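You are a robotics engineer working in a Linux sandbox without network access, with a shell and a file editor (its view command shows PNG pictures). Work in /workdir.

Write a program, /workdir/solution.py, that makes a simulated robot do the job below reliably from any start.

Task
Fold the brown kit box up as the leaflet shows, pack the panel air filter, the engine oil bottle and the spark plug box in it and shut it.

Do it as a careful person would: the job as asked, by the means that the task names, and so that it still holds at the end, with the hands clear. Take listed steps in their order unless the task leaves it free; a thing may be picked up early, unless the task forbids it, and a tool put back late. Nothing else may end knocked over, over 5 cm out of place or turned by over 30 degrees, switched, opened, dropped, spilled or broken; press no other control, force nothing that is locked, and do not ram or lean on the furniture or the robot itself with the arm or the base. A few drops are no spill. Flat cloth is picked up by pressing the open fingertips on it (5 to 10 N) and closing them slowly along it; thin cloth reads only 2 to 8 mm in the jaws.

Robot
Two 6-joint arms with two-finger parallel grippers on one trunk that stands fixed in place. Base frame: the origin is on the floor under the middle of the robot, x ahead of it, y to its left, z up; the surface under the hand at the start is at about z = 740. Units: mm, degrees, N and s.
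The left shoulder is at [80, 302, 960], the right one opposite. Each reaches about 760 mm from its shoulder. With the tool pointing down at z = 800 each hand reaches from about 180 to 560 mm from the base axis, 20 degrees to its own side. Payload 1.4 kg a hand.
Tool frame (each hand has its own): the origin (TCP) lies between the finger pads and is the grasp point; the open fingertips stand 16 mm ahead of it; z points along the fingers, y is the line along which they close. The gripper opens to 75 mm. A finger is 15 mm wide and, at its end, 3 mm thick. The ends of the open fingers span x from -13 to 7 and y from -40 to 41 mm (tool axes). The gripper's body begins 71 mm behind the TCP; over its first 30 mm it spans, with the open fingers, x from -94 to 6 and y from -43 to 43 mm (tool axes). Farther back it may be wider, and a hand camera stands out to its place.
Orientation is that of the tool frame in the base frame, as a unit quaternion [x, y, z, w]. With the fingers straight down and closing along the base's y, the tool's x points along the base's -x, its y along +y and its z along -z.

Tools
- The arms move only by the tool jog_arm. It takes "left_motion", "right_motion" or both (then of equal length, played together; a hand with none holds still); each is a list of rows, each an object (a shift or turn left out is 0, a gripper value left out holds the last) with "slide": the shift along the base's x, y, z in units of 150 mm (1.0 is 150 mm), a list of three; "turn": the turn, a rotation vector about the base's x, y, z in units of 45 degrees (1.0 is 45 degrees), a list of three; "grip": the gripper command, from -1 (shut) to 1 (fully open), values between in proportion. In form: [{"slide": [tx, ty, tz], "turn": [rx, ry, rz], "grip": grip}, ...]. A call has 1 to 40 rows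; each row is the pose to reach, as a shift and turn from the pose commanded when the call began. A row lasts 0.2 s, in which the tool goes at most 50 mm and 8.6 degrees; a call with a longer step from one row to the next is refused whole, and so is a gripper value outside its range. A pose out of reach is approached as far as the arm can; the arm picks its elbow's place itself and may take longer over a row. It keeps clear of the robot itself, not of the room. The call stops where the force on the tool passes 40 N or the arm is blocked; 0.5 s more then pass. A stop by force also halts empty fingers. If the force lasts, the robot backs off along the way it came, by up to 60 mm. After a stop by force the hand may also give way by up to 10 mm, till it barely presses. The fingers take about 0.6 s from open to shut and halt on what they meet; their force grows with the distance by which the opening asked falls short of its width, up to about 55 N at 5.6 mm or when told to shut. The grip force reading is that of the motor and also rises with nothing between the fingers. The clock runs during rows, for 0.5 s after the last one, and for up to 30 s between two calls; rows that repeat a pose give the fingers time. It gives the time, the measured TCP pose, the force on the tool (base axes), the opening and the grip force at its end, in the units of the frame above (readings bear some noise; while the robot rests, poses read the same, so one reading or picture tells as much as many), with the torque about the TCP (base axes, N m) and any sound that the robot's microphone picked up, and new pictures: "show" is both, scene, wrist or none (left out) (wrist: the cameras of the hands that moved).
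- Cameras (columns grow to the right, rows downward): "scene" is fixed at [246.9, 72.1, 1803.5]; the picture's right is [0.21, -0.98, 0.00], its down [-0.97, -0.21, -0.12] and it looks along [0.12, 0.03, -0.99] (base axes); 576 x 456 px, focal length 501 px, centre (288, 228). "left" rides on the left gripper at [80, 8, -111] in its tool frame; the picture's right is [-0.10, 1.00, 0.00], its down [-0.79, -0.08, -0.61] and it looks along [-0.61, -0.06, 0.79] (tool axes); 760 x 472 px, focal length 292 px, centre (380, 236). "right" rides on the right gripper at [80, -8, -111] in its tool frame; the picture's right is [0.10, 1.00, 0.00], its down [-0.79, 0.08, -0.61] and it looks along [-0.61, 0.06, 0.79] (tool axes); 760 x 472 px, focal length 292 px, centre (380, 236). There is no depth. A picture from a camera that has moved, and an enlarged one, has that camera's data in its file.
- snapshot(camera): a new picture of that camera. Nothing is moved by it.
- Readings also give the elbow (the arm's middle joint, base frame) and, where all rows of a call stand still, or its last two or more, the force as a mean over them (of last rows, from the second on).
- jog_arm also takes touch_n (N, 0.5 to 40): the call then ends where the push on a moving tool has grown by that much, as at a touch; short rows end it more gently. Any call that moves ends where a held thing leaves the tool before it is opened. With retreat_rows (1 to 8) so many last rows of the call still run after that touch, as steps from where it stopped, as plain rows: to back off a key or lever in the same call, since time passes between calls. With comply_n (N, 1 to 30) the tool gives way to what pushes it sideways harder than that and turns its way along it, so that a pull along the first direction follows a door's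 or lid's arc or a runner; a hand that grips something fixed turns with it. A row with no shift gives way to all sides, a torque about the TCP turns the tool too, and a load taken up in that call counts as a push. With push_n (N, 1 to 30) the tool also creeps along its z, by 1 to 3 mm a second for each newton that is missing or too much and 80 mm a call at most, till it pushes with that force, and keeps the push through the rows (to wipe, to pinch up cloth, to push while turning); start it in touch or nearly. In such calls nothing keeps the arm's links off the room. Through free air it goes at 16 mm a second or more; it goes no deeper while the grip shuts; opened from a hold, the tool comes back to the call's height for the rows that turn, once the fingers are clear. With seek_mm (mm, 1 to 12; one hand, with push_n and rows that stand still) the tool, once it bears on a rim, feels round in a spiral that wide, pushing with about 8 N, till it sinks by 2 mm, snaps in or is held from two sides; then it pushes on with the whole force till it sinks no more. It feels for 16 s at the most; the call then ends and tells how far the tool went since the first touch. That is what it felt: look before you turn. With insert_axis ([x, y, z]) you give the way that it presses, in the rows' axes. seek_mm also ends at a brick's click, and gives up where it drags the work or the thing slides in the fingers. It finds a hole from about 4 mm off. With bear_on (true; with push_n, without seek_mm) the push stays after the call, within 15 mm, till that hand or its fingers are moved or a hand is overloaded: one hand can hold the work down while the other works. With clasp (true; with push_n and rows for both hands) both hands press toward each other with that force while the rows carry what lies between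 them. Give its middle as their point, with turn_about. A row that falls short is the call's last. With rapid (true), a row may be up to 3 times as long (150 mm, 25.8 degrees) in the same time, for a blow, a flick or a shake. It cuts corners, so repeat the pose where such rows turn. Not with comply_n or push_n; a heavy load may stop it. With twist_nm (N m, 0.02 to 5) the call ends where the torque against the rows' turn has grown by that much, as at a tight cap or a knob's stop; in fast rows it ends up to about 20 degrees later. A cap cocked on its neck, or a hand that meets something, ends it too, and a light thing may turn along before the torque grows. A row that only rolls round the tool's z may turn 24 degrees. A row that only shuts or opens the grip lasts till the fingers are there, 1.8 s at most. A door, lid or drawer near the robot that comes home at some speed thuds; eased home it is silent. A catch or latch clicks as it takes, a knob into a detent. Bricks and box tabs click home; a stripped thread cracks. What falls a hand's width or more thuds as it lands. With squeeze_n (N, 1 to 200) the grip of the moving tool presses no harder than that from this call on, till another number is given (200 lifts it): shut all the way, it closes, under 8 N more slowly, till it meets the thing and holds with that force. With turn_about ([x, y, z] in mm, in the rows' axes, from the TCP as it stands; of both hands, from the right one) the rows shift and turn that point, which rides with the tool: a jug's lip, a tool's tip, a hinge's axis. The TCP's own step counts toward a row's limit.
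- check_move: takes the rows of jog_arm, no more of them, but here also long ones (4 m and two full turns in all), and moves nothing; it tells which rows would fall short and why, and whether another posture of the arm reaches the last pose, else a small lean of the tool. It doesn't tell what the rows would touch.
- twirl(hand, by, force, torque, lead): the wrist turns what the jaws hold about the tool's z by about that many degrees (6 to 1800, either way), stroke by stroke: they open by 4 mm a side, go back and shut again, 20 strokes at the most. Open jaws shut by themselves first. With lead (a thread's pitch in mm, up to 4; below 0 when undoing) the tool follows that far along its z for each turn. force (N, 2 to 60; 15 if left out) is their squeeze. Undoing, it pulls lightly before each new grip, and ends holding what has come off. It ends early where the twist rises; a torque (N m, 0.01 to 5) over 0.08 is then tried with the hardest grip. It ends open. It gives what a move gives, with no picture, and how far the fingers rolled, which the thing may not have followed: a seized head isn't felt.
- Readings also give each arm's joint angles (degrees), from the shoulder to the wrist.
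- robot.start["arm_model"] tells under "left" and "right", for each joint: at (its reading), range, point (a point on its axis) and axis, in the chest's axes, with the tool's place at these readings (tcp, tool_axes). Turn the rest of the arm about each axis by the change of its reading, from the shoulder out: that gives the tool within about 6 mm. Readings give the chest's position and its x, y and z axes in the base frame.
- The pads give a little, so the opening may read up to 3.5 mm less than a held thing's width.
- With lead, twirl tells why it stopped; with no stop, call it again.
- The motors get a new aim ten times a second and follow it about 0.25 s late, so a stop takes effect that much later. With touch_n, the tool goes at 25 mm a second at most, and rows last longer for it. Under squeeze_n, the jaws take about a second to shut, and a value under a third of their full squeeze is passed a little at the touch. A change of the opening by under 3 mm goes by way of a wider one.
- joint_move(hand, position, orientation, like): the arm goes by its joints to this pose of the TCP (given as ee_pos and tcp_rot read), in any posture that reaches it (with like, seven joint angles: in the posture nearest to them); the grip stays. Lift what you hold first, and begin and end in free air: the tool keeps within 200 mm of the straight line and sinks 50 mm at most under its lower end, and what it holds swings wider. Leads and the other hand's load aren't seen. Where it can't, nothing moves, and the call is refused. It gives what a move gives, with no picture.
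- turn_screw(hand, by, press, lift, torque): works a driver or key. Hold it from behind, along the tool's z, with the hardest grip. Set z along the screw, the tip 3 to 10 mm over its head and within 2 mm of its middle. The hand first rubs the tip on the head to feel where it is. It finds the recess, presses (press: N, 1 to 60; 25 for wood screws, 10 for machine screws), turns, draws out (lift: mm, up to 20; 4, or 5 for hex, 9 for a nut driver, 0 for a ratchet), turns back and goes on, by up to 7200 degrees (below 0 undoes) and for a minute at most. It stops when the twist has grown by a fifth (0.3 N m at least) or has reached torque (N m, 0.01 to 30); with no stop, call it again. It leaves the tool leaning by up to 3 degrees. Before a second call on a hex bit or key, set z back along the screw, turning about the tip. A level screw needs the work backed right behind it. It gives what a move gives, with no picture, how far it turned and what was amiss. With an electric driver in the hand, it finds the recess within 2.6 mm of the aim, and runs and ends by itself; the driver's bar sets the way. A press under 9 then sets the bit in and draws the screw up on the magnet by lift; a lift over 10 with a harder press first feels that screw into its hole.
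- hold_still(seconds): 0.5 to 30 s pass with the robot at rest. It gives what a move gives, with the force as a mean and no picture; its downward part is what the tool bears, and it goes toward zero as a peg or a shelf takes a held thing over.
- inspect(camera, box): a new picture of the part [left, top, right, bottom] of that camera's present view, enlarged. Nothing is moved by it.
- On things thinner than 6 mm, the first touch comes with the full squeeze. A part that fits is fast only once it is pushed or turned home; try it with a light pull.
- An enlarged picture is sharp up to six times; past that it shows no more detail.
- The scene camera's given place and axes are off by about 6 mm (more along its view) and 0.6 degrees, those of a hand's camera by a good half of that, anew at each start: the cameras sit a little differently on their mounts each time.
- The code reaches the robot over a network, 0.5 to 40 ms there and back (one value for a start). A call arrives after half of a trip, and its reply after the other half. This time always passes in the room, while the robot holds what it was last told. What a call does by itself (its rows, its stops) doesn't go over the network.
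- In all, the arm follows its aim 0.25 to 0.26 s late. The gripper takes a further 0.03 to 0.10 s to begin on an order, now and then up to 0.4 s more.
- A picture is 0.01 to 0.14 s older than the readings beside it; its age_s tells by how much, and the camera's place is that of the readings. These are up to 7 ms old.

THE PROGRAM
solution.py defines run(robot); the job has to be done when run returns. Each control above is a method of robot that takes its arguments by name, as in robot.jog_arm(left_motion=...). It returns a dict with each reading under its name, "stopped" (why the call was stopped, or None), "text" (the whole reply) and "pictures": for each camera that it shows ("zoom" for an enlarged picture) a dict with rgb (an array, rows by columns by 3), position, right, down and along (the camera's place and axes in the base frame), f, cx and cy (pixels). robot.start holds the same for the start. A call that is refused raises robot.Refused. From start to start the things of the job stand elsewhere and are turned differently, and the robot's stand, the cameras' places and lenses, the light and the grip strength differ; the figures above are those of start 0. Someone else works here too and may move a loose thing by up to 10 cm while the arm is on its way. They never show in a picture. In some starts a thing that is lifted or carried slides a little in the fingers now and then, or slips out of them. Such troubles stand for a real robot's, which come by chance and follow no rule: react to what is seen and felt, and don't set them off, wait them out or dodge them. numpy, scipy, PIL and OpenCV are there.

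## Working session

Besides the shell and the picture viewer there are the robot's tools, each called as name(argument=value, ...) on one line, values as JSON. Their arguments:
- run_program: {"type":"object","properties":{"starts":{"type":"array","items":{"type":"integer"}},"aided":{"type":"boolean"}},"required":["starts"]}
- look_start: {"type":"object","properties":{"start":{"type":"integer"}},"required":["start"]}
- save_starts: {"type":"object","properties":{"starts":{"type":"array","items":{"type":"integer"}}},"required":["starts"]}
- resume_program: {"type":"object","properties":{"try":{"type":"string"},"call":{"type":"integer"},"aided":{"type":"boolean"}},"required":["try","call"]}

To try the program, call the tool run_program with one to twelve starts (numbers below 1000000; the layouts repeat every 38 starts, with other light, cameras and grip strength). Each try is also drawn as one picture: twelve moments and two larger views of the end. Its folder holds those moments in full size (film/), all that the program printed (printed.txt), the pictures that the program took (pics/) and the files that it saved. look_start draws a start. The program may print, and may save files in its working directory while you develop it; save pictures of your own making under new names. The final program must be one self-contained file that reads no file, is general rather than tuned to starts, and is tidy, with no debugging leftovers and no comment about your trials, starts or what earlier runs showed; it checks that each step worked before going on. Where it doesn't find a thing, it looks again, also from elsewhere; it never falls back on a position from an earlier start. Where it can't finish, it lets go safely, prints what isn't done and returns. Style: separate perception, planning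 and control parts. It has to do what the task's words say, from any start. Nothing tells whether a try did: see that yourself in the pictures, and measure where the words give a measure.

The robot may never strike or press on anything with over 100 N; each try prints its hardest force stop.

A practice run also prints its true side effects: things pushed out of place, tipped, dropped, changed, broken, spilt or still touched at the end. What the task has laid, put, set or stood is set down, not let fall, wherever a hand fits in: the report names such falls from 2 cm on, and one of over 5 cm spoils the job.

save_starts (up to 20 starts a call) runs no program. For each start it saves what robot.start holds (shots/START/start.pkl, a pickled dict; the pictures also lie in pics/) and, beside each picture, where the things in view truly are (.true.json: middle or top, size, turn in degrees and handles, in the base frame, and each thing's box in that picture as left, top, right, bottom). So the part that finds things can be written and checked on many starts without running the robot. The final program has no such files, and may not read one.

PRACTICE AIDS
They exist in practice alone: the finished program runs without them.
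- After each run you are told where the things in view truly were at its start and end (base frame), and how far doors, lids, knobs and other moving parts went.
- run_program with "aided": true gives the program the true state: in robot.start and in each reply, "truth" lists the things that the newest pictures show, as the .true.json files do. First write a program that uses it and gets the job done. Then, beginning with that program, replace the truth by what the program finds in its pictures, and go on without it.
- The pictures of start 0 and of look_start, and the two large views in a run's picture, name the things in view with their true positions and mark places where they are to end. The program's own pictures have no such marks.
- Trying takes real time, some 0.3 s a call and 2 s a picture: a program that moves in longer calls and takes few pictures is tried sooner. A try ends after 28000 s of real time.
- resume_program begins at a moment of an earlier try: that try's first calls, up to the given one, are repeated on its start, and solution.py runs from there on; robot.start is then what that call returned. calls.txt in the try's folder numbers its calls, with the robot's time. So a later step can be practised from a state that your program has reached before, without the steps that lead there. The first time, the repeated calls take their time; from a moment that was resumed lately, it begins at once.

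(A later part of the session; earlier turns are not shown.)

```bash
cd /workdir; ls -R runs/004_start5; cat runs/004_start5/calls.txt; head -50 runs/004_start5/printed.txt; python3 -c "
import pickle
from PIL import Image
o=pickle.load(open('runs/004_start5/zoom.pkl','rb'))
W=Image.new('RGB',(576*3,456*2))
for i,n in enumerate(['full','leaf','leaf1','leaf2','leaf3','leaf4']):
    W.paste(Image.fromarray(o[n]['rgb']),((i%3)*576,(i//3)*456))
W.save('tmp/a.png')
W=Image.new('RGB',(576*3,456*2))
for i,n in enumerate(['b1','b2','blank','b3','b4']):
    W.paste(Image.fromarray(o[n]['rgb']),((i%3)*576,(i//3)*456))
W.save('tmp/b.png')
"
```

```text
runs/004_start5:
calls.txt
film
film.png
pics
printed.txt
solution.py
zoom.pkl

runs/004_start5/film:
00_0s.png
01_0s.png
02_0s.png
03_3s.png
04_3s.png
05_3s.png
06_3s.png
07_3s.png
08_3s.png
09_3s.png
10_3s.png
11_3s.png

runs/004_start5/pics:
000_left.json
000_left.png
000_right.json
000_right.png
000_scene.json
000_scene.png
003_scene.json
003_scene.png
004_zoom.json
004_zoom.png
005_zoom.json
005_zoom.png
006_zoom.json
006_zoom.png
007_zoom.json
007_zoom.png
008_zoom.json
008_zoom.png
009_zoom.json
009_zoom.png
010_zoom.json
010_zoom.png
011_zoom.json
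011_zoom.png
012_zoom.json
012_zoom.png
013_zoom.json
013_zoom.png
1 1.0 s joint_move
2 2.8 s joint_move
3 2.8 s snapshot
4 2.8 s inspect
5 2.9 s inspect
6 2.9 s inspect
7 2.9 s inspect
8 2.9 s inspect
9 3.0 s inspect
10 3.0 s inspect
11 3.0 s inspect
12 3.1 s inspect
13 3.1 s inspect
clock: 1.0
left_ee_pos: [199.9, 501.5, 1000.1]
left_tcp_rot: [0.0, 1.0, 0.002, -0.002]
left_wrist_force: [1.4, 2.0, 0.9]
left_ft_torque: [0.04, 0.04, -0.04]
left_opening: 75.0
left_grip_force: 0.1
left_joint angles: [-47.5, 0.2, 0.0, 99.9, 79.9, 90.3, -47.5]
left_elbow: [73.9, 315.0, 1224.0]
right_ee_pos: [269.9, -50.7, 951.9]
right_tcp_rot: [-0.002, 1.0, 0.001, 0.004]
right_wrist_force: [1.3, 0.9, 0.7]
right_ft_torque: [-0.01, 0.02, 0.01]
right_opening: 75.0
right_grip_force: 0.1
right_joint angles: [44.6, 18.3, 0.0, 89.7, 71.7, 90.2, 44.3]
right_elbow: [133.0, -228.1, 1210.9]
chest position: [-0.0, -0.1, 960.0]
chest axes: [[1.0, 0.0, 0.0], [0.0, 1.0, 0.0], [0.0, 0.0, 1.0]]
clock: 2.8
left_ee_pos: [199.9, 501.2, 1000.1]
left_tcp_rot: [0.001, 1.0, 0.002, -0.002]
left_wrist_force: [1.5, 1.6, 0.7]
left_ft_torque: [0.07, 0.0, 0.0]
left_opening: 75.0
left_grip_force: 0.1
left_joint angles: [-47.4, 0.2, 0.0, 99.9, 79.9, 90.3, -47.5]
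left_elbow: [73.9, 315.0, 1224.0]
right_ee_pos: [199.9, -502.0, 1000.4]
right_tcp_rot: [0.002, 1.0, -0.005, -0.002]
right_wrist_force: [2.3, -1.9, -0.3]
right_ft_torque: [-0.04, 0.04, -0.02]
right_opening: 75.0
right_grip_force: 0.1
right_joint angles: [-47.3, 0.2, 0.0, 99.9, 79.7, 90.7, -47.1]
right_elbow: [74.0, -315.0, 1223.8]
chest position: [-0.0, -0.1, 960.0]
chest axes: [[1.0, -0.0001, 0.0], [0.0001, 1.0, 0.0], [0.0, 0.0, 1.0]]
dict_keys(['stopped', 'text', 'taken', 'truth', 'pictures']) taken
{'name': 'brown kit box', 'centre': [447.0, 116.0, 741.0], 'size': [186.0, 118.0, 3.0], 'yaw': -91.0, 'tilt': 0, 'foot_top_z': [740.0, 743.0]}
{'name': 'panel air filter', 'centre': [707.0, 382.0, 750.0], 'size': [72.0, 48.0, 20.0], 'yaw': 102.0, 'tilt': 0, 'foot_top_z': [740.0, 760.0]}
{'name': 'brown kit box inside', 'top': [451.0, 116.0, 743.0], 'size': [142.0, 91.0], 'yaw': -91.0}
{'name': 'engine oil bottle', 'centre': [606.0, -219.0, 752.0], 'size': [88.0, 44.0, 24.0], 'yaw': -38.0, 'tilt': 0, 'foot_top_z': [740.0, 764.0]}
{'name': 'spark plug box', 'centre': [587.0, 332.0, 752.0], 'size': [85.0, 24.0, 24.0], 'yaw': -159.0, 'tilt': 0, 'foot_top_z': [740.0, 764.0]}
{'name': 'brown kit box left front ear', 'centre': [363.0, 234.0, 741.0], 'handles': [[367.0, 255.0, 741.0]], 'moves': 'turns', 'axis': [1.0, -0.02, 0.0], 'pivot': [360.0, 208.0, 741.0], 'now': -0.0, 'shut_open': [90.0, 0.0]}
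{'name': 'brown kit box left inner wall', 'centre': [451.0, 303.0, 741.0], 'handles': [[451.0, 324.0, 741.0]], 'moves': 'turns', 'axis': [1.0, -0.02, 0.0], 'pivot': [450.0, 274.0, 741.0], 'now': 0.0, 'shut_open': [90.0, 0.0]}
{'name': 'brown kit box left wall top', 'centre': [450.0, 271.0, 741.0], 'moves': 'turns', 'axis': [1.0, -0.02, 0.0], 'pivot': [450.0, 268.0, 741.0], 'now': 0.0, 'shut_open': [90.0, 0.0]}
{'name': 'brown kit box left outer wall', 'centre': [449.0, 239.0, 741.0], 'moves': 'turns', 'axis': [1.0, -0.02, 0.0], 'pivot': [449.0, 210.0, 741.0], 'now': -0.0, 'shut_open': [90.0, 0.0]}
1.90 times; it has an f, cx and cy of its own (456, 576, 3)
4.75 times; it has an f, cx and cy of its own (456, 576, 3)
```

View /workdir/tmp/a.png

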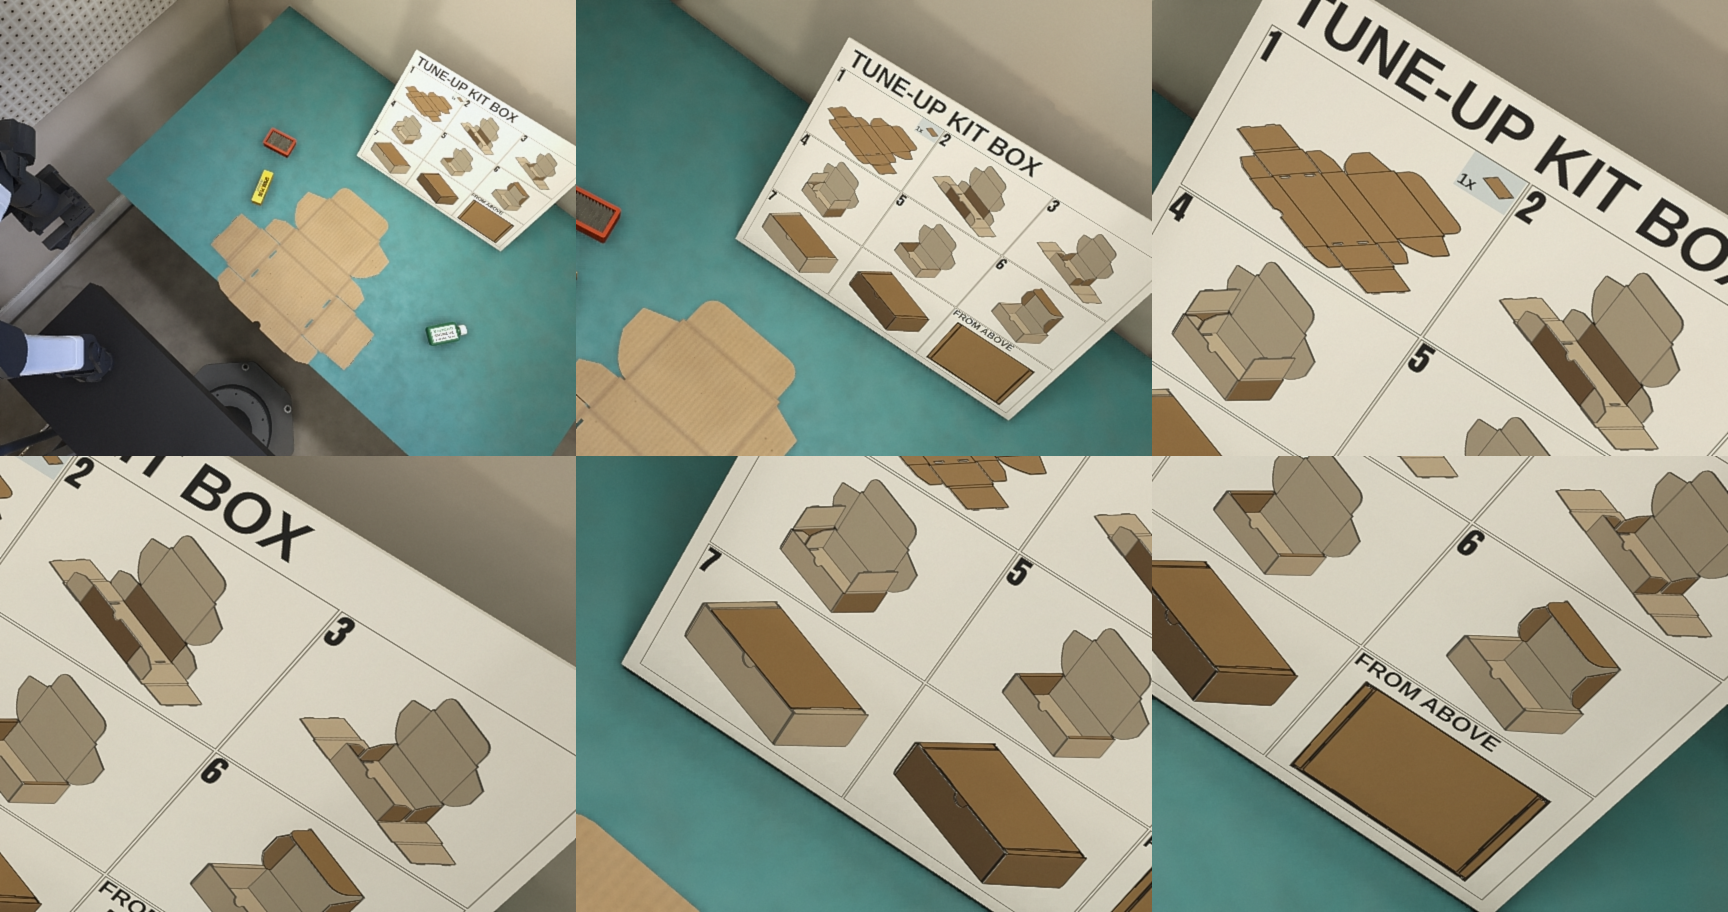

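View /workdir/tmp/b.png

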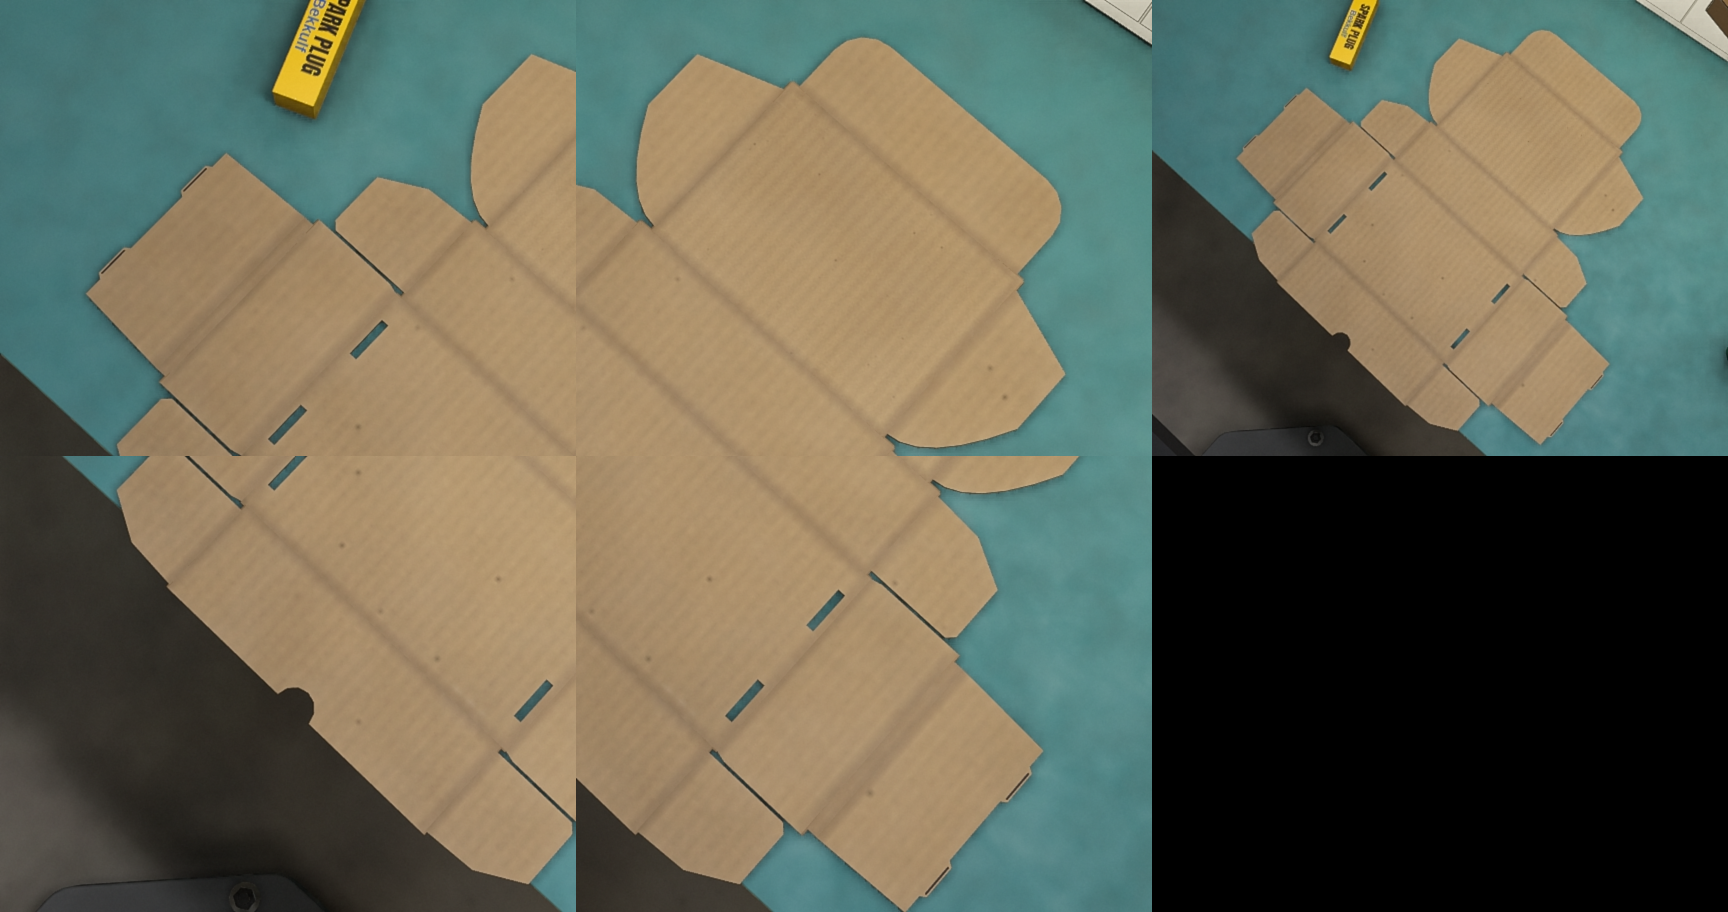

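View /workdir/runs/004_start5/film.png

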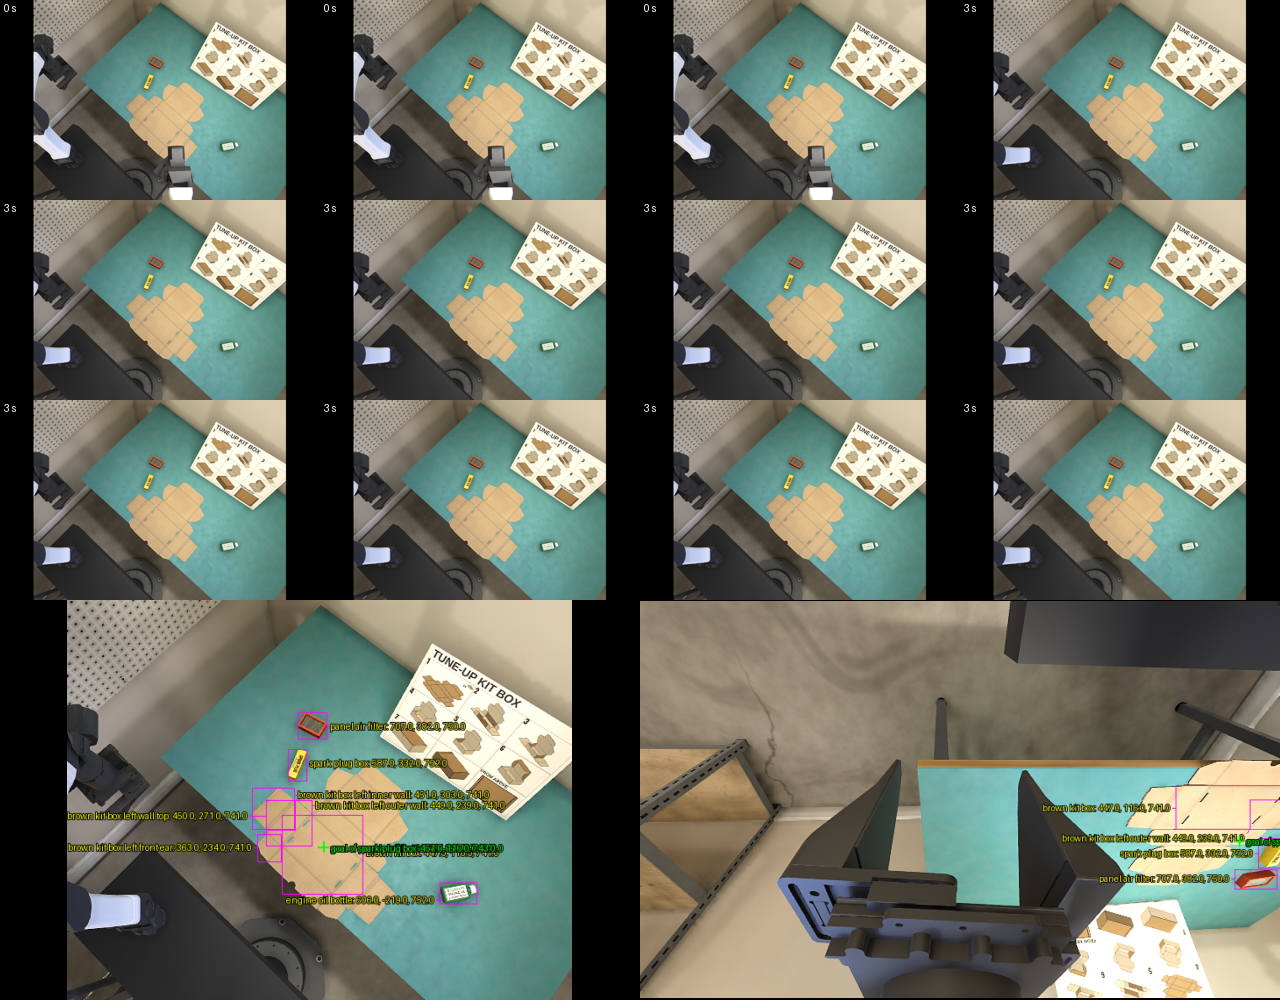

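```bash
cd /workdir; cat > tmp/geo.py <<'EOF'
import json,pickle,numpy as np,collections
A=collections.defaultdict(list)
for i in range(40):
    T={}
    for c in ['scene','left','right']:
        for t in json.load(open(f'shots/{i}/pics/000_{c}.true.json'))['things']:
            T[t['name']]=t
    b=T['brown kit box'];a=np.radians(b['yaw']);R=np.array([[np.cos(a),-np.sin(a),0],[np.sin(a),np.cos(a),0],[0,0,1]]);c=np.array(b['centre'])
    for n,t in T.items():
        if 'pivot' in t:
            A[n].append(np.r_[R.T@(t['centre']-c),R.T@(t['pivot']-c),R.T@t['axis'],R.T@(t['handles'][0]-c) if 'handles' in t else [0,0,0],t['now'],t['shut_open']])
np.set_printoptions(precision=1,suppress=True,linewidth=200)
for n,v in sorted(A.items()):
    v=np.array(v);print(n[14:].ljust(18),len(v),v.mean(0),v[:,12].min(),v[:,12].max())
EOF
python3 tmp/geo.py
cat > tmp/ortho.py <<'EOF'
import pickle,numpy as np,cv2
o=pickle.load(open('runs/004_start5/zoom.pkl','rb'))
a=np.radians(-91.2);c=np.array([447,116,743.])
S=3
X,Y=np.meshgrid(np.arange(-240*S,240*S)/S,-np.arange(-320*S,140*S)/S)
P=c+X[...,None]*[np.cos(a),np.sin(a),0]+Y[...,None]*[-np.sin(a),np.cos(a),0]
out=None
for n in ['blank','b1','b2','b3','b4']:
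    p=o[n];d=P-p['position'];z=d@p['along']
    u=(d@p['right'])/z*p['f']+p['cx']-.5;v=(d@p['down'])/z*p['f']+p['cy']-.5
    im=cv2.remap(p['rgb'],u.astype('f4'),v.astype('f4'),cv2.INTER_CUBIC)
    m=(u>1)&(u<574)&(v>1)&(v<454)
    if out is None: out=im
    else: out[m]=im[m]
cv2.imwrite('tmp/ortho_raw.png',out[...,::-1])
for x in range(-240,240,20):
    cv2.line(out,((x+240)*S,0),((x+240)*S,10),(255,255,255));cv2.putText(out,str(x),((x+240)*S,22),0,.4,(255,255,255))
for y in range(-140,320,20):
    cv2.line(out,(0,(320-y)*S),(10,(320-y)*S),(255,255,255));cv2.putText(out,str(y),(12,(320-y)*S),0,.4,(255,255,255))
cv2.imwrite('tmp/a.png',out[...,::-1])
EOF
python3 tmp/ortho.py
```

```text
back wall          37 [ 0.  88.3 -0.  -0.1 59.1 -0.   1.  -0.   0.   0.   0.   0.   0.  90.   0. ] -0.0 -0.0
front wall         30 [  0.1 -87.7   0.    0.  -58.9   0.   -1.   -0.    0.    0.    0.    0.    0.   90.    0. ] -0.0 -0.0
left back ear      25 [-115.9   86.9   -0.   -89.8   88.8   -0.     0.     1.     0.  -136.9   83.    -0.     0.    90.     0. ] 0.0 0.0
left front ear     27 [-116.   -86.7    0.   -89.9  -88.7    0.     0.     1.     0.  -136.9  -82.6    0.     0.    90.     0. ] -0.0 -0.0
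left inner wall    22 [-186.7    0.2   -0.  -158.     0.3    0.     0.     1.     0.  -207.3    0.1   -0.     0.    90.     0. ] 0.0 0.0
left lid wing      19 [-103.   176.     0.   -81.7  173.     0.     0.     1.     0.  -122.6  188.4    0.     0.    90.     0. ] 0.0 0.0
left outer wall    32 [-122.4    0.1    0.   -93.2    0.1    0.     0.     1.     0.     0.     0.     0.     0.    90.     0. ] -0.0 -0.0
left wall top      27 [-154.9    0.1    0.  -151.2    0.2    0.     0.     1.     0.     0.     0.     0.     0.    90.     0. ] 0.0 0.0
lid                24 [  0.2 174.5   0.    0.2 117.    0.    1.   -0.    0.    0.    0.    0.    0.   90.    0. ] -0.0 -0.0
right back ear     33 [116.1  86.7   0.   90.   88.8   0.   -0.   -1.    0.  136.9  82.7   0.    0.   90.    0. ] 0.0 0.0
right front ear    27 [116.1 -86.6   0.   90.  -88.7   0.    0.   -1.    0.  136.9 -82.7   0.    0.   90.    0. ] -0.0 -0.0
right inner wall   30 [186.7   0.    0.  158.1   0.1   0.   -0.   -1.    0.  207.4   0.1  -0.    0.   90.    0. ] 0.0 0.0
right lid wing     26 [103.4 175.6   0.   82.2 172.8   0.   -0.   -1.    0.  123.2 188.    0.    0.   90.    0. ] 0.0 0.0
right outer wall   34 [122.5   0.1   0.   93.3   0.    0.   -0.   -1.    0.    0.    0.    0.    0.   90.    0. ] -0.0 -0.0
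right wall top     32 [155.    0.    0.  151.3   0.1   0.   -0.   -1.    0.    0.    0.    0.    0.   90.    0. ] 0.0 0.0
tuck flap          15 [  0.1 257.1   0.    0.  231.5   0.    1.   -0.    0.    0.2 274.7   0.    0.   90.    0. ] -0.0 -0.0
```

View /workdir/tmp/a.png

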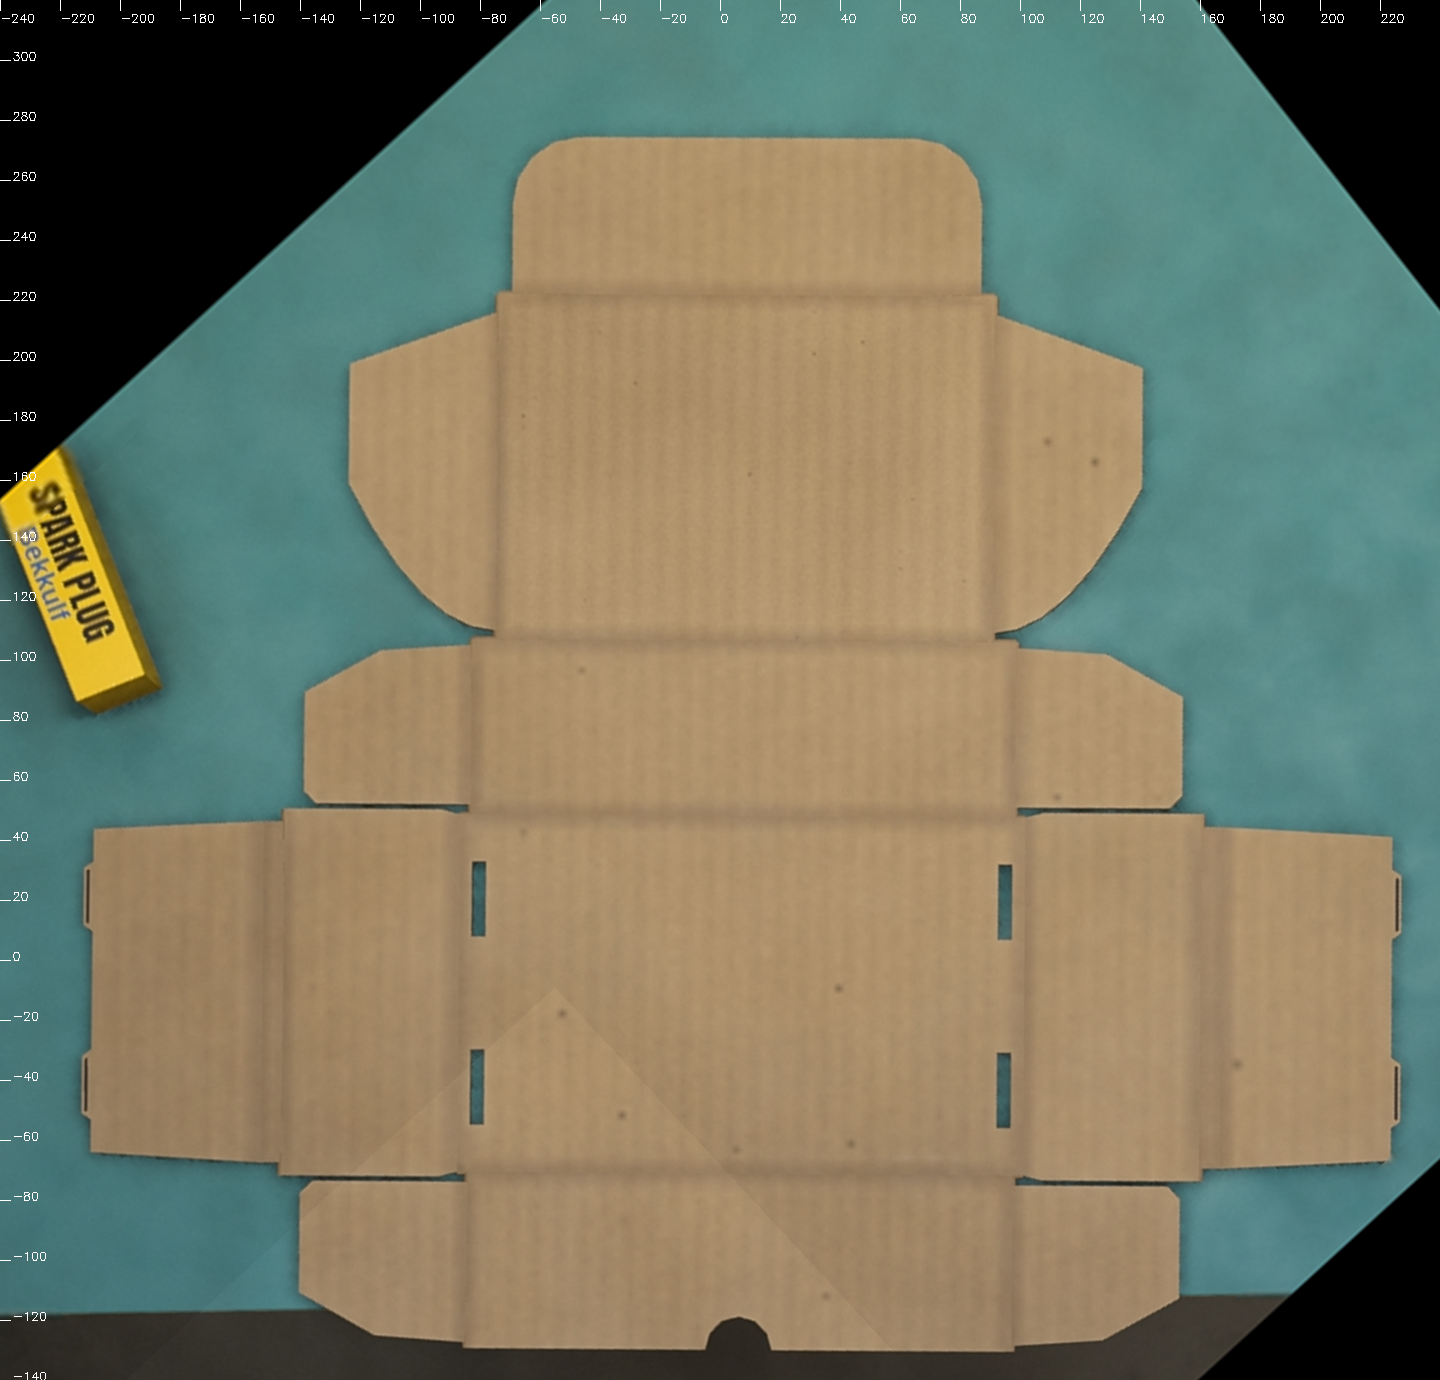

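```bash
cd /workdir; cat > tmp/zero.py <<'EOF'
import pickle,numpy as np
from scipy.spatial.transform import Rotation as Ro
np.set_printoptions(precision=2,suppress=True,linewidth=200)
for s in [0,5,37]:
  d=pickle.load(open(f'shots/{s}/start.pkl','rb'))
  print(d['chest position'])
  for h in ['left','right']:
    m=d['arm_model'][h]
    q=np.array([0,0,0,90,0,90,0.]);dq=np.radians(q-m['at'])
    R=np.eye(3);t=np.zeros(3)
    P=[];A=[]
    for i in range(7):
        if i==2: continue
        p=np.array(m['point'][i]);a=np.array(m['axis'][i]);a/=np.linalg.norm(a)
        P.append(R@p+t);A.append(R@a)
        Ri=Ro.from_rotvec(a*dq[i]).as_matrix()
        t=t+R@(p-Ri@p);R=R@Ri
    if s==0 or h=='left': print(h);print(np.c_[P,A]);print(R@m['tcp']+t,(R@np.array(m['tool_axes']).T).T.ravel())
EOF
python3 tmp/zero.py
cat > solution.py <<'EOF'
import numpy as np, pickle
from scipy.spatial.transform import Rotation as Ro
def quat(x,z):
    x=np.array(x,float);z=np.array(z,float);return list(Ro.from_matrix(np.c_[x,np.cross(z,x),z]).as_quat())
def run(robot):
    s=robot.start
    p=s['pictures']['scene']
    robot.joint_move(hand='left',position=[200,500,1000],orientation=[0,1,0,0])
    out=[]
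    for x,z,pos in [([0,1,0],[1,0,0],[560,-60,1000]),([0,0,-1],[1,0,0],[560,-60,1000])]:
        r=robot.joint_move(hand='right',position=pos,orientation=quat(x,z))
        for g in [1,-1]:
            r=robot.jog_arm(right_motion=[{'grip':g}]*3)
            print(r['text'])
            d=np.array(pos)-[80,0,0]-p['position'];u=d@p['right']/(d@p['along'])*p['f']+p['cx'];v=d@p['down']/(d@p['along'])*p['f']+p['cy']
            z_=robot.inspect(camera='scene',box=[int(u-100),int(v-80),int(u+100),int(v+80)])
            w=robot.snapshot(camera='right')
            out.append((r,z_['pictures']['zoom'],w['pictures']['right']))
    pickle.dump(out,open('zoom.pkl','wb'))
    print(r.keys())
EOF
```

```text
[0.0, -0.1, 960.0]
left
[[ 60.   300.   -40.9    0.     0.    -1.  ]
 [ 79.97 299.93   0.     0.     1.     0.  ]
 [ 80.02 299.92 264.02   0.     1.     0.  ]
 [325.   300.03 323.99   0.     1.     0.  ]
 [398.97 299.99 363.54  -0.     0.     1.  ]
 [434.3  299.96 324.02  -1.    -0.    -0.  ]]
[565.3  300.01 280.01] [ 0. -0. -1. -0.  1. -0.  1.  0.  0.]
right
[[  60.   -300.    -40.9     0.      0.      1.  ]
 [  79.99 -300.01   -0.      0.      1.      0.  ]
 [  80.01 -299.94  264.04    0.      1.      0.  ]
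 [ 324.93 -300.    324.04    0.      1.     -0.  ]
 [ 398.95 -299.99  363.52    0.     -0.     -1.  ]
 [ 434.23 -299.96  324.07    1.      0.      0.  ]]
[ 565.23 -299.95  280.16] [ 0.  0. -1. -0.  1.  0.  1.  0.  0.]
[-0.0, -0.1, 960.0]
left
[[ 60.   300.   -40.9    0.     0.    -1.  ]
 [ 79.99 300.    -0.    -0.     1.     0.  ]
 [ 79.99 299.97 263.98  -0.     1.    -0.  ]
 [325.03 299.95 324.    -0.     1.    -0.  ]
 [399.06 300.02 363.48   0.     0.     1.  ]
 [434.33 299.98 323.95  -1.    -0.     0.  ]]
[565.3  300.01 279.93] [-0.  0. -1. -0.  1. -0.  1.  0. -0.]
[-0.1, -0.0, 960.1]
left
[[ 60.   300.   -40.9    0.     0.    -1.  ]
 [ 79.95 299.97   0.     0.     1.     0.  ]
 [ 80.04 299.95 263.99   0.     1.    -0.  ]
 [324.96 299.95 324.     0.     1.    -0.  ]
 [398.92 300.01 363.55   0.    -0.     1.  ]
 [434.26 300.01 324.05  -1.     0.     0.  ]]
[565.25 299.94 279.99] [-0. -0. -1.  0.  1. -0.  1. -0. -0.]
```

run_program(starts=[5])

```text
start 5: the program ran to its end; ended at 10 s after 15 calls; force stops 0; side effects: none; picture: runs/005_start5/film.png
truly, at the start (base frame, mm): brown kit box middle [447.0, 116.0, 741.0], turned -91.0 degrees; panel air filter middle [707.0, 382.0, 750.0], turned 102.0 degrees; brown kit box inside top [451.0, 116.0, 743.0], turned -91.0 degrees; engine oil bottle middle [606.0, -219.0, 752.0], turned -38.0 degrees; spark plug box middle [587.0, 332.0, 752.0], turned -159.0 degrees; brown kit box right front ear middle [357.0, 2.0, 741.0], turned to -0.0 degrees (shut 90.0, open 0.0); brown kit box right inner wall middle [442.0, -70.0, 741.0], turned to 0.0 degrees (shut 90.0, open 0.0); brown kit box right wall top middle [443.0, -38.0, 741.0], turned to 0.0 degrees (shut 90.0, open 0.0);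 brown kit box right outer wall middle [444.0, -6.0, 741.0], turned to -0.0 degrees (shut 90.0, open 0.0); brown kit box front wall middle [359.0, 118.0, 741.0], turned to -0.0 degrees (shut 90.0, open 0.0); brown kit box right back ear middle [531.0, -2.0, 741.0], turned to 0.0 degrees (shut 90.0, open 0.0); brown kit box left front ear middle [363.0, 234.0, 741.0], turned to -0.0 degrees (shut 90.0, open 0.0); brown kit box back wall middle [535.0, 114.0, 741.0], turned to -0.0 degrees (shut 90.0, open 0.0); brown kit box left inner wall middle [451.0, 303.0, 741.0], turned to 0.0 degrees (shut 90.0, open 0.0); brown kit box left outer wall middle [449.0, 239.0, 741.0], turned to -0.0 degrees (shut 90.0, open 0.0); brown kit box right lid wing middle [620.0, 9.0, 741.0], turned to 0.0 degrees (shut 90.0, open 0.0)
truly, at the end (base frame, mm): brown kit box middle [447.0, 116.0, 741.0], turned -91.0 degrees; panel air filter middle [707.0, 382.0, 750.0], turned 102.0 degrees; brown kit box inside top [451.0, 116.0, 743.0], turned -91.0 degrees; engine oil bottle middle [606.0, -219.0, 752.0], turned -38.0 degrees; spark plug box middle [587.0, 332.0, 752.0], turned -159.0 degrees; brown kit box right back ear middle [531.0, -2.0, 741.0], turned to 0.0 degrees (shut 90.0, open 0.0); brown kit box right lid wing middle [620.0, 9.0, 741.0], turned to 0.0 degrees (shut 90.0, open 0.0); brown kit box right inner wall middle [442.0, -70.0, 741.0], turned to 0.0 degrees (shut 90.0, open 0.0); brown kit box right wall top middle [443.0, -38.0, 741.0], turned to 0.0 degrees (shut 90.0, open 0.0); brown kit box right outer wall middle [444.0, -6.0, 741.0], turned to -0.0 degrees (shut 90.0, open 0.0); brown kit box back wall middle [535.0, 114.0, 741.0], turned to -0.0 degrees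 (shut 90.0, open 0.0); brown kit box lid middle [621.0, 112.0, 741.0], turned to -0.0 degrees (shut 90.0, open 0.0); brown kit box tuck flap middle [704.0, 110.0, 741.0], turned to -0.0 degrees (shut 90.0, open 0.0); brown kit box right front ear middle [357.0, 2.0, 741.0], turned to -0.0 degrees (shut 90.0, open 0.0); brown kit box front wall middle [359.0, 118.0, 741.0], turned to -0.0 degrees (shut 90.0, open 0.0); brown kit box left lid wing middle [625.0, 216.0, 741.0], turned to 0.0 degrees (shut 90.0, open 0.0)
truly, parts that move: brown kit box right front ear turns from 90 (shut) to 0 (open) degrees: -0 at the start, -0 to -0 on the way, -0 at the end; brown kit box right inner wall turns from 90 (shut) to 0 (open) degrees: 0 at the start, 0 to 0 on the way, 0 at the end; brown kit box right wall top turns from 90 (shut) to 0 (open) degrees: 0 at the start, 0 to 0 on the way, 0 at the end; brown kit box right outer wall turns from 90 (shut) to 0 (open) degrees: -0 at the start, -0 to -0 on the way, -0 at the end; brown kit box front wall turns from 90 (shut) to 0 (open) degrees: -0 at the start, -0 to -0 on the way, -0 at the end; brown kit box right back ear turns from 90 (shut) to 0 (open) degrees: 0 at the start, 0 to 0 on the way, 0 at the end; brown kit box left front ear turns from 90 (shut) to 0 (open) degrees: -0 at the start, -0 to -0 on the way, -0 at the end; brown kit box back wall turns from 90 (shut) to 0 (open) degrees: -0 at the start, -0 to -0 on the way, -0 at the end
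]
right_mean force: [0.59, 0.14, -0.11]
right_ft_torque: [-0.01, 0.03, -0.02]
right_opening: 0.0
right_grip_force: 46.7
right_joint angles: [30.4, 29.1, 0.0, 123.9, -63.0, 120.2, 90.0]
right_elbow: [188.3, -225.1, 1190.9]
right joints allow a turn about the tool's z of: [20.0, -200.0]
chest position: [-0.0, -0.1, 960.0]
chest axes: [[1.0, 0.0, 0.0], [0.0, 1.0, 0.0], [0.0, 0.0, 1.0]]
clock: 8.2
left_ee_pos: [199.9, 501.4, 1000.0]
left_tcp_rot: [0.0, 1.0, 0.002, -0.002]
left_wrist_force: [0.8, 0.0, 0.6]
left_mean force: [0.99, 1.47, 0.76]
left_ft_torque: [0.05, 0.01, 0.0]
left_opening: 75.0
left_grip_force: 0.1
left_joint angles: [-47.4, 0.2, 0.0, 99.9, 79.9, 90.3, -47.5]
left_elbow: [73.9, 315.0, 1224.0]
right_ee_pos: [560.0, -59.3, 999.2]
right_tcp_rot: [-0.001, 0.707, 0.002, 0.707]
right_wrist_force: [-0.2, 0.2, -1.3]
right_mean force: [0.69, 0.22, -1.18]
right_ft_torque: [0.0, -0.01, 0.04]
right_opening: 74.8
right_grip_force: 0.1
right_joint angles: [35.7, 26.3, 0.0, 114.9, -51.2, 125.5, 0.1]
right_elbow: [170.8, -219.9, 1197.1]
right joints allow a turn about the tool's z of: [110.0, -110.0]
chest position: [-0.0, -0.1, 960.0]
chest axes: [[1.0, 0.0, 0.0], [0.0, 1.0, 0.0], [0.0, 0.0, 1.0]]
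clock: 9.8
left_ee_pos: [199.9, 501.3, 1000.0]
left_tcp_rot: [0.0, 1.0, 0.002, -0.002]
left_wrist_force: [0.9, 2.3, 0.4]
left_mean force: [0.81, 1.04, 0.4]
left_ft_torque: [0.03, 0.01, -0.05]
left_opening: 75.0
left_grip_force: 0.1
left_joint angles: [-47.4, 0.2, 0.0, 99.9, 79.9, 90.3, -47.5]
left_elbow: [73.9, 315.0, 1224.0]
right_ee_pos: [560.0, -60.0, 999.4]
right_tcp_rot: [-0.001, 0.707, 0.002, 0.707]
right_wrist_force: [0.5, -0.7, -1.6]
right_mean force: [0.99, 0.3, -0.92]
right_ft_torque: [0.0, 0.02, -0.01]
right_opening: 0.0
right_grip_force: 33.3
right_joint angles: [35.6, 26.2, 0.0, 115.0, -51.2, 125.5, 0.1]
right_elbow: [170.8, -219.9, 1197.1]
right joints allow a turn about the tool's z of: [110.0, -110.0]
chest position: [-0.0, -0.1, 960.0]
chest axes: [[1.0, 0.0, 0.0], [0.0, 1.0, 0.0], [0.0, 0.0, 1.0]]
dict_keys(['stopped', 'text', 'clock', 'left_ee_pos', 'left_tcp_rot', 'left_wrist_force', 'left_mean force', 'left_ft_torque', 'left_opening', 'left_grip_force', 'left_joint angles', 'left_elbow', 'right_ee_pos', 'right_tcp_rot', 'right_wrist_force', 'right_mean force', 'right_ft_torque', 'right_opening', 'right_grip_force', 'right_joint angles', 'right_elbow', "right joints allow a turn about the tool's z of", 'chest position', 'chest axes', 'pictures'])
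```

```bash
cd /workdir; cat > tmp/grip.py <<'EOF'
import pickle,numpy as np,cv2
from scipy.spatial.transform import Rotation as Ro
o=pickle.load(open('runs/005_start5/zoom.pkl','rb'))
ims=[];S=2.5
for k,(r,p,w) in enumerate(o):
    R=Ro.from_quat(r['right_tcp_rot']).as_matrix();c=np.array(r['right_ee_pos'])
    Z,X=np.meshgrid(np.arange(-260*S,40*S)/S,-np.arange(-120*S,120*S)/S)
    P=c+Z[...,None]*R[:,2]+X[...,None]*R[:,0 if k<2 else 1]
    d=P-p['position'];z=d@p['along']
    u=(d@p['right'])/z*p['f']+p['cx']-.5;v=(d@p['down'])/z*p['f']+p['cy']-.5
    im=cv2.remap(p['rgb'],u.astype('f4'),v.astype('f4'),cv2.INTER_CUBIC)
    im=(255*(im/255.)**.6).astype('u1')
    print(R.T@(p['position']-c))
    for x in range(-260,40,20):
        cv2.line(im,(int((x+260)*S),0),(int((x+260)*S),10),(255,255,0));cv2.putText(im,str(x),(int((x+260)*S),22),0,.4,(255,255,0))
    for y in range(-120,120,20):
        cv2.line(im,(0,int((120-y)*S)),(10,int((120-y)*S)),(255,255,0));cv2.putText(im,str(y),(12,int((120-y)*S)),0,.4,(255,255,0))
    cv2.circle(im,(int(260*S),int(120*S)),3,(255,0,0))
    ims.append(im)
a=np.vstack([np.hstack(ims[:2]),np.hstack(ims[2:]),np.hstack([o[2][2]['rgb'],o[3][2]['rgb']])[:,:1500]])
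cv2.imwrite('tmp/a.png',a[...,::-1])
EOF
python3 tmp/grip.py
```

```text
[  83.09046778  830.9504681  -224.32847283]
[  89.99688361  831.7        -224.04180623]
[-831.77275221   91.02837873 -224.11825662]
[-831.57176231   91.72808884 -224.11528694]
```

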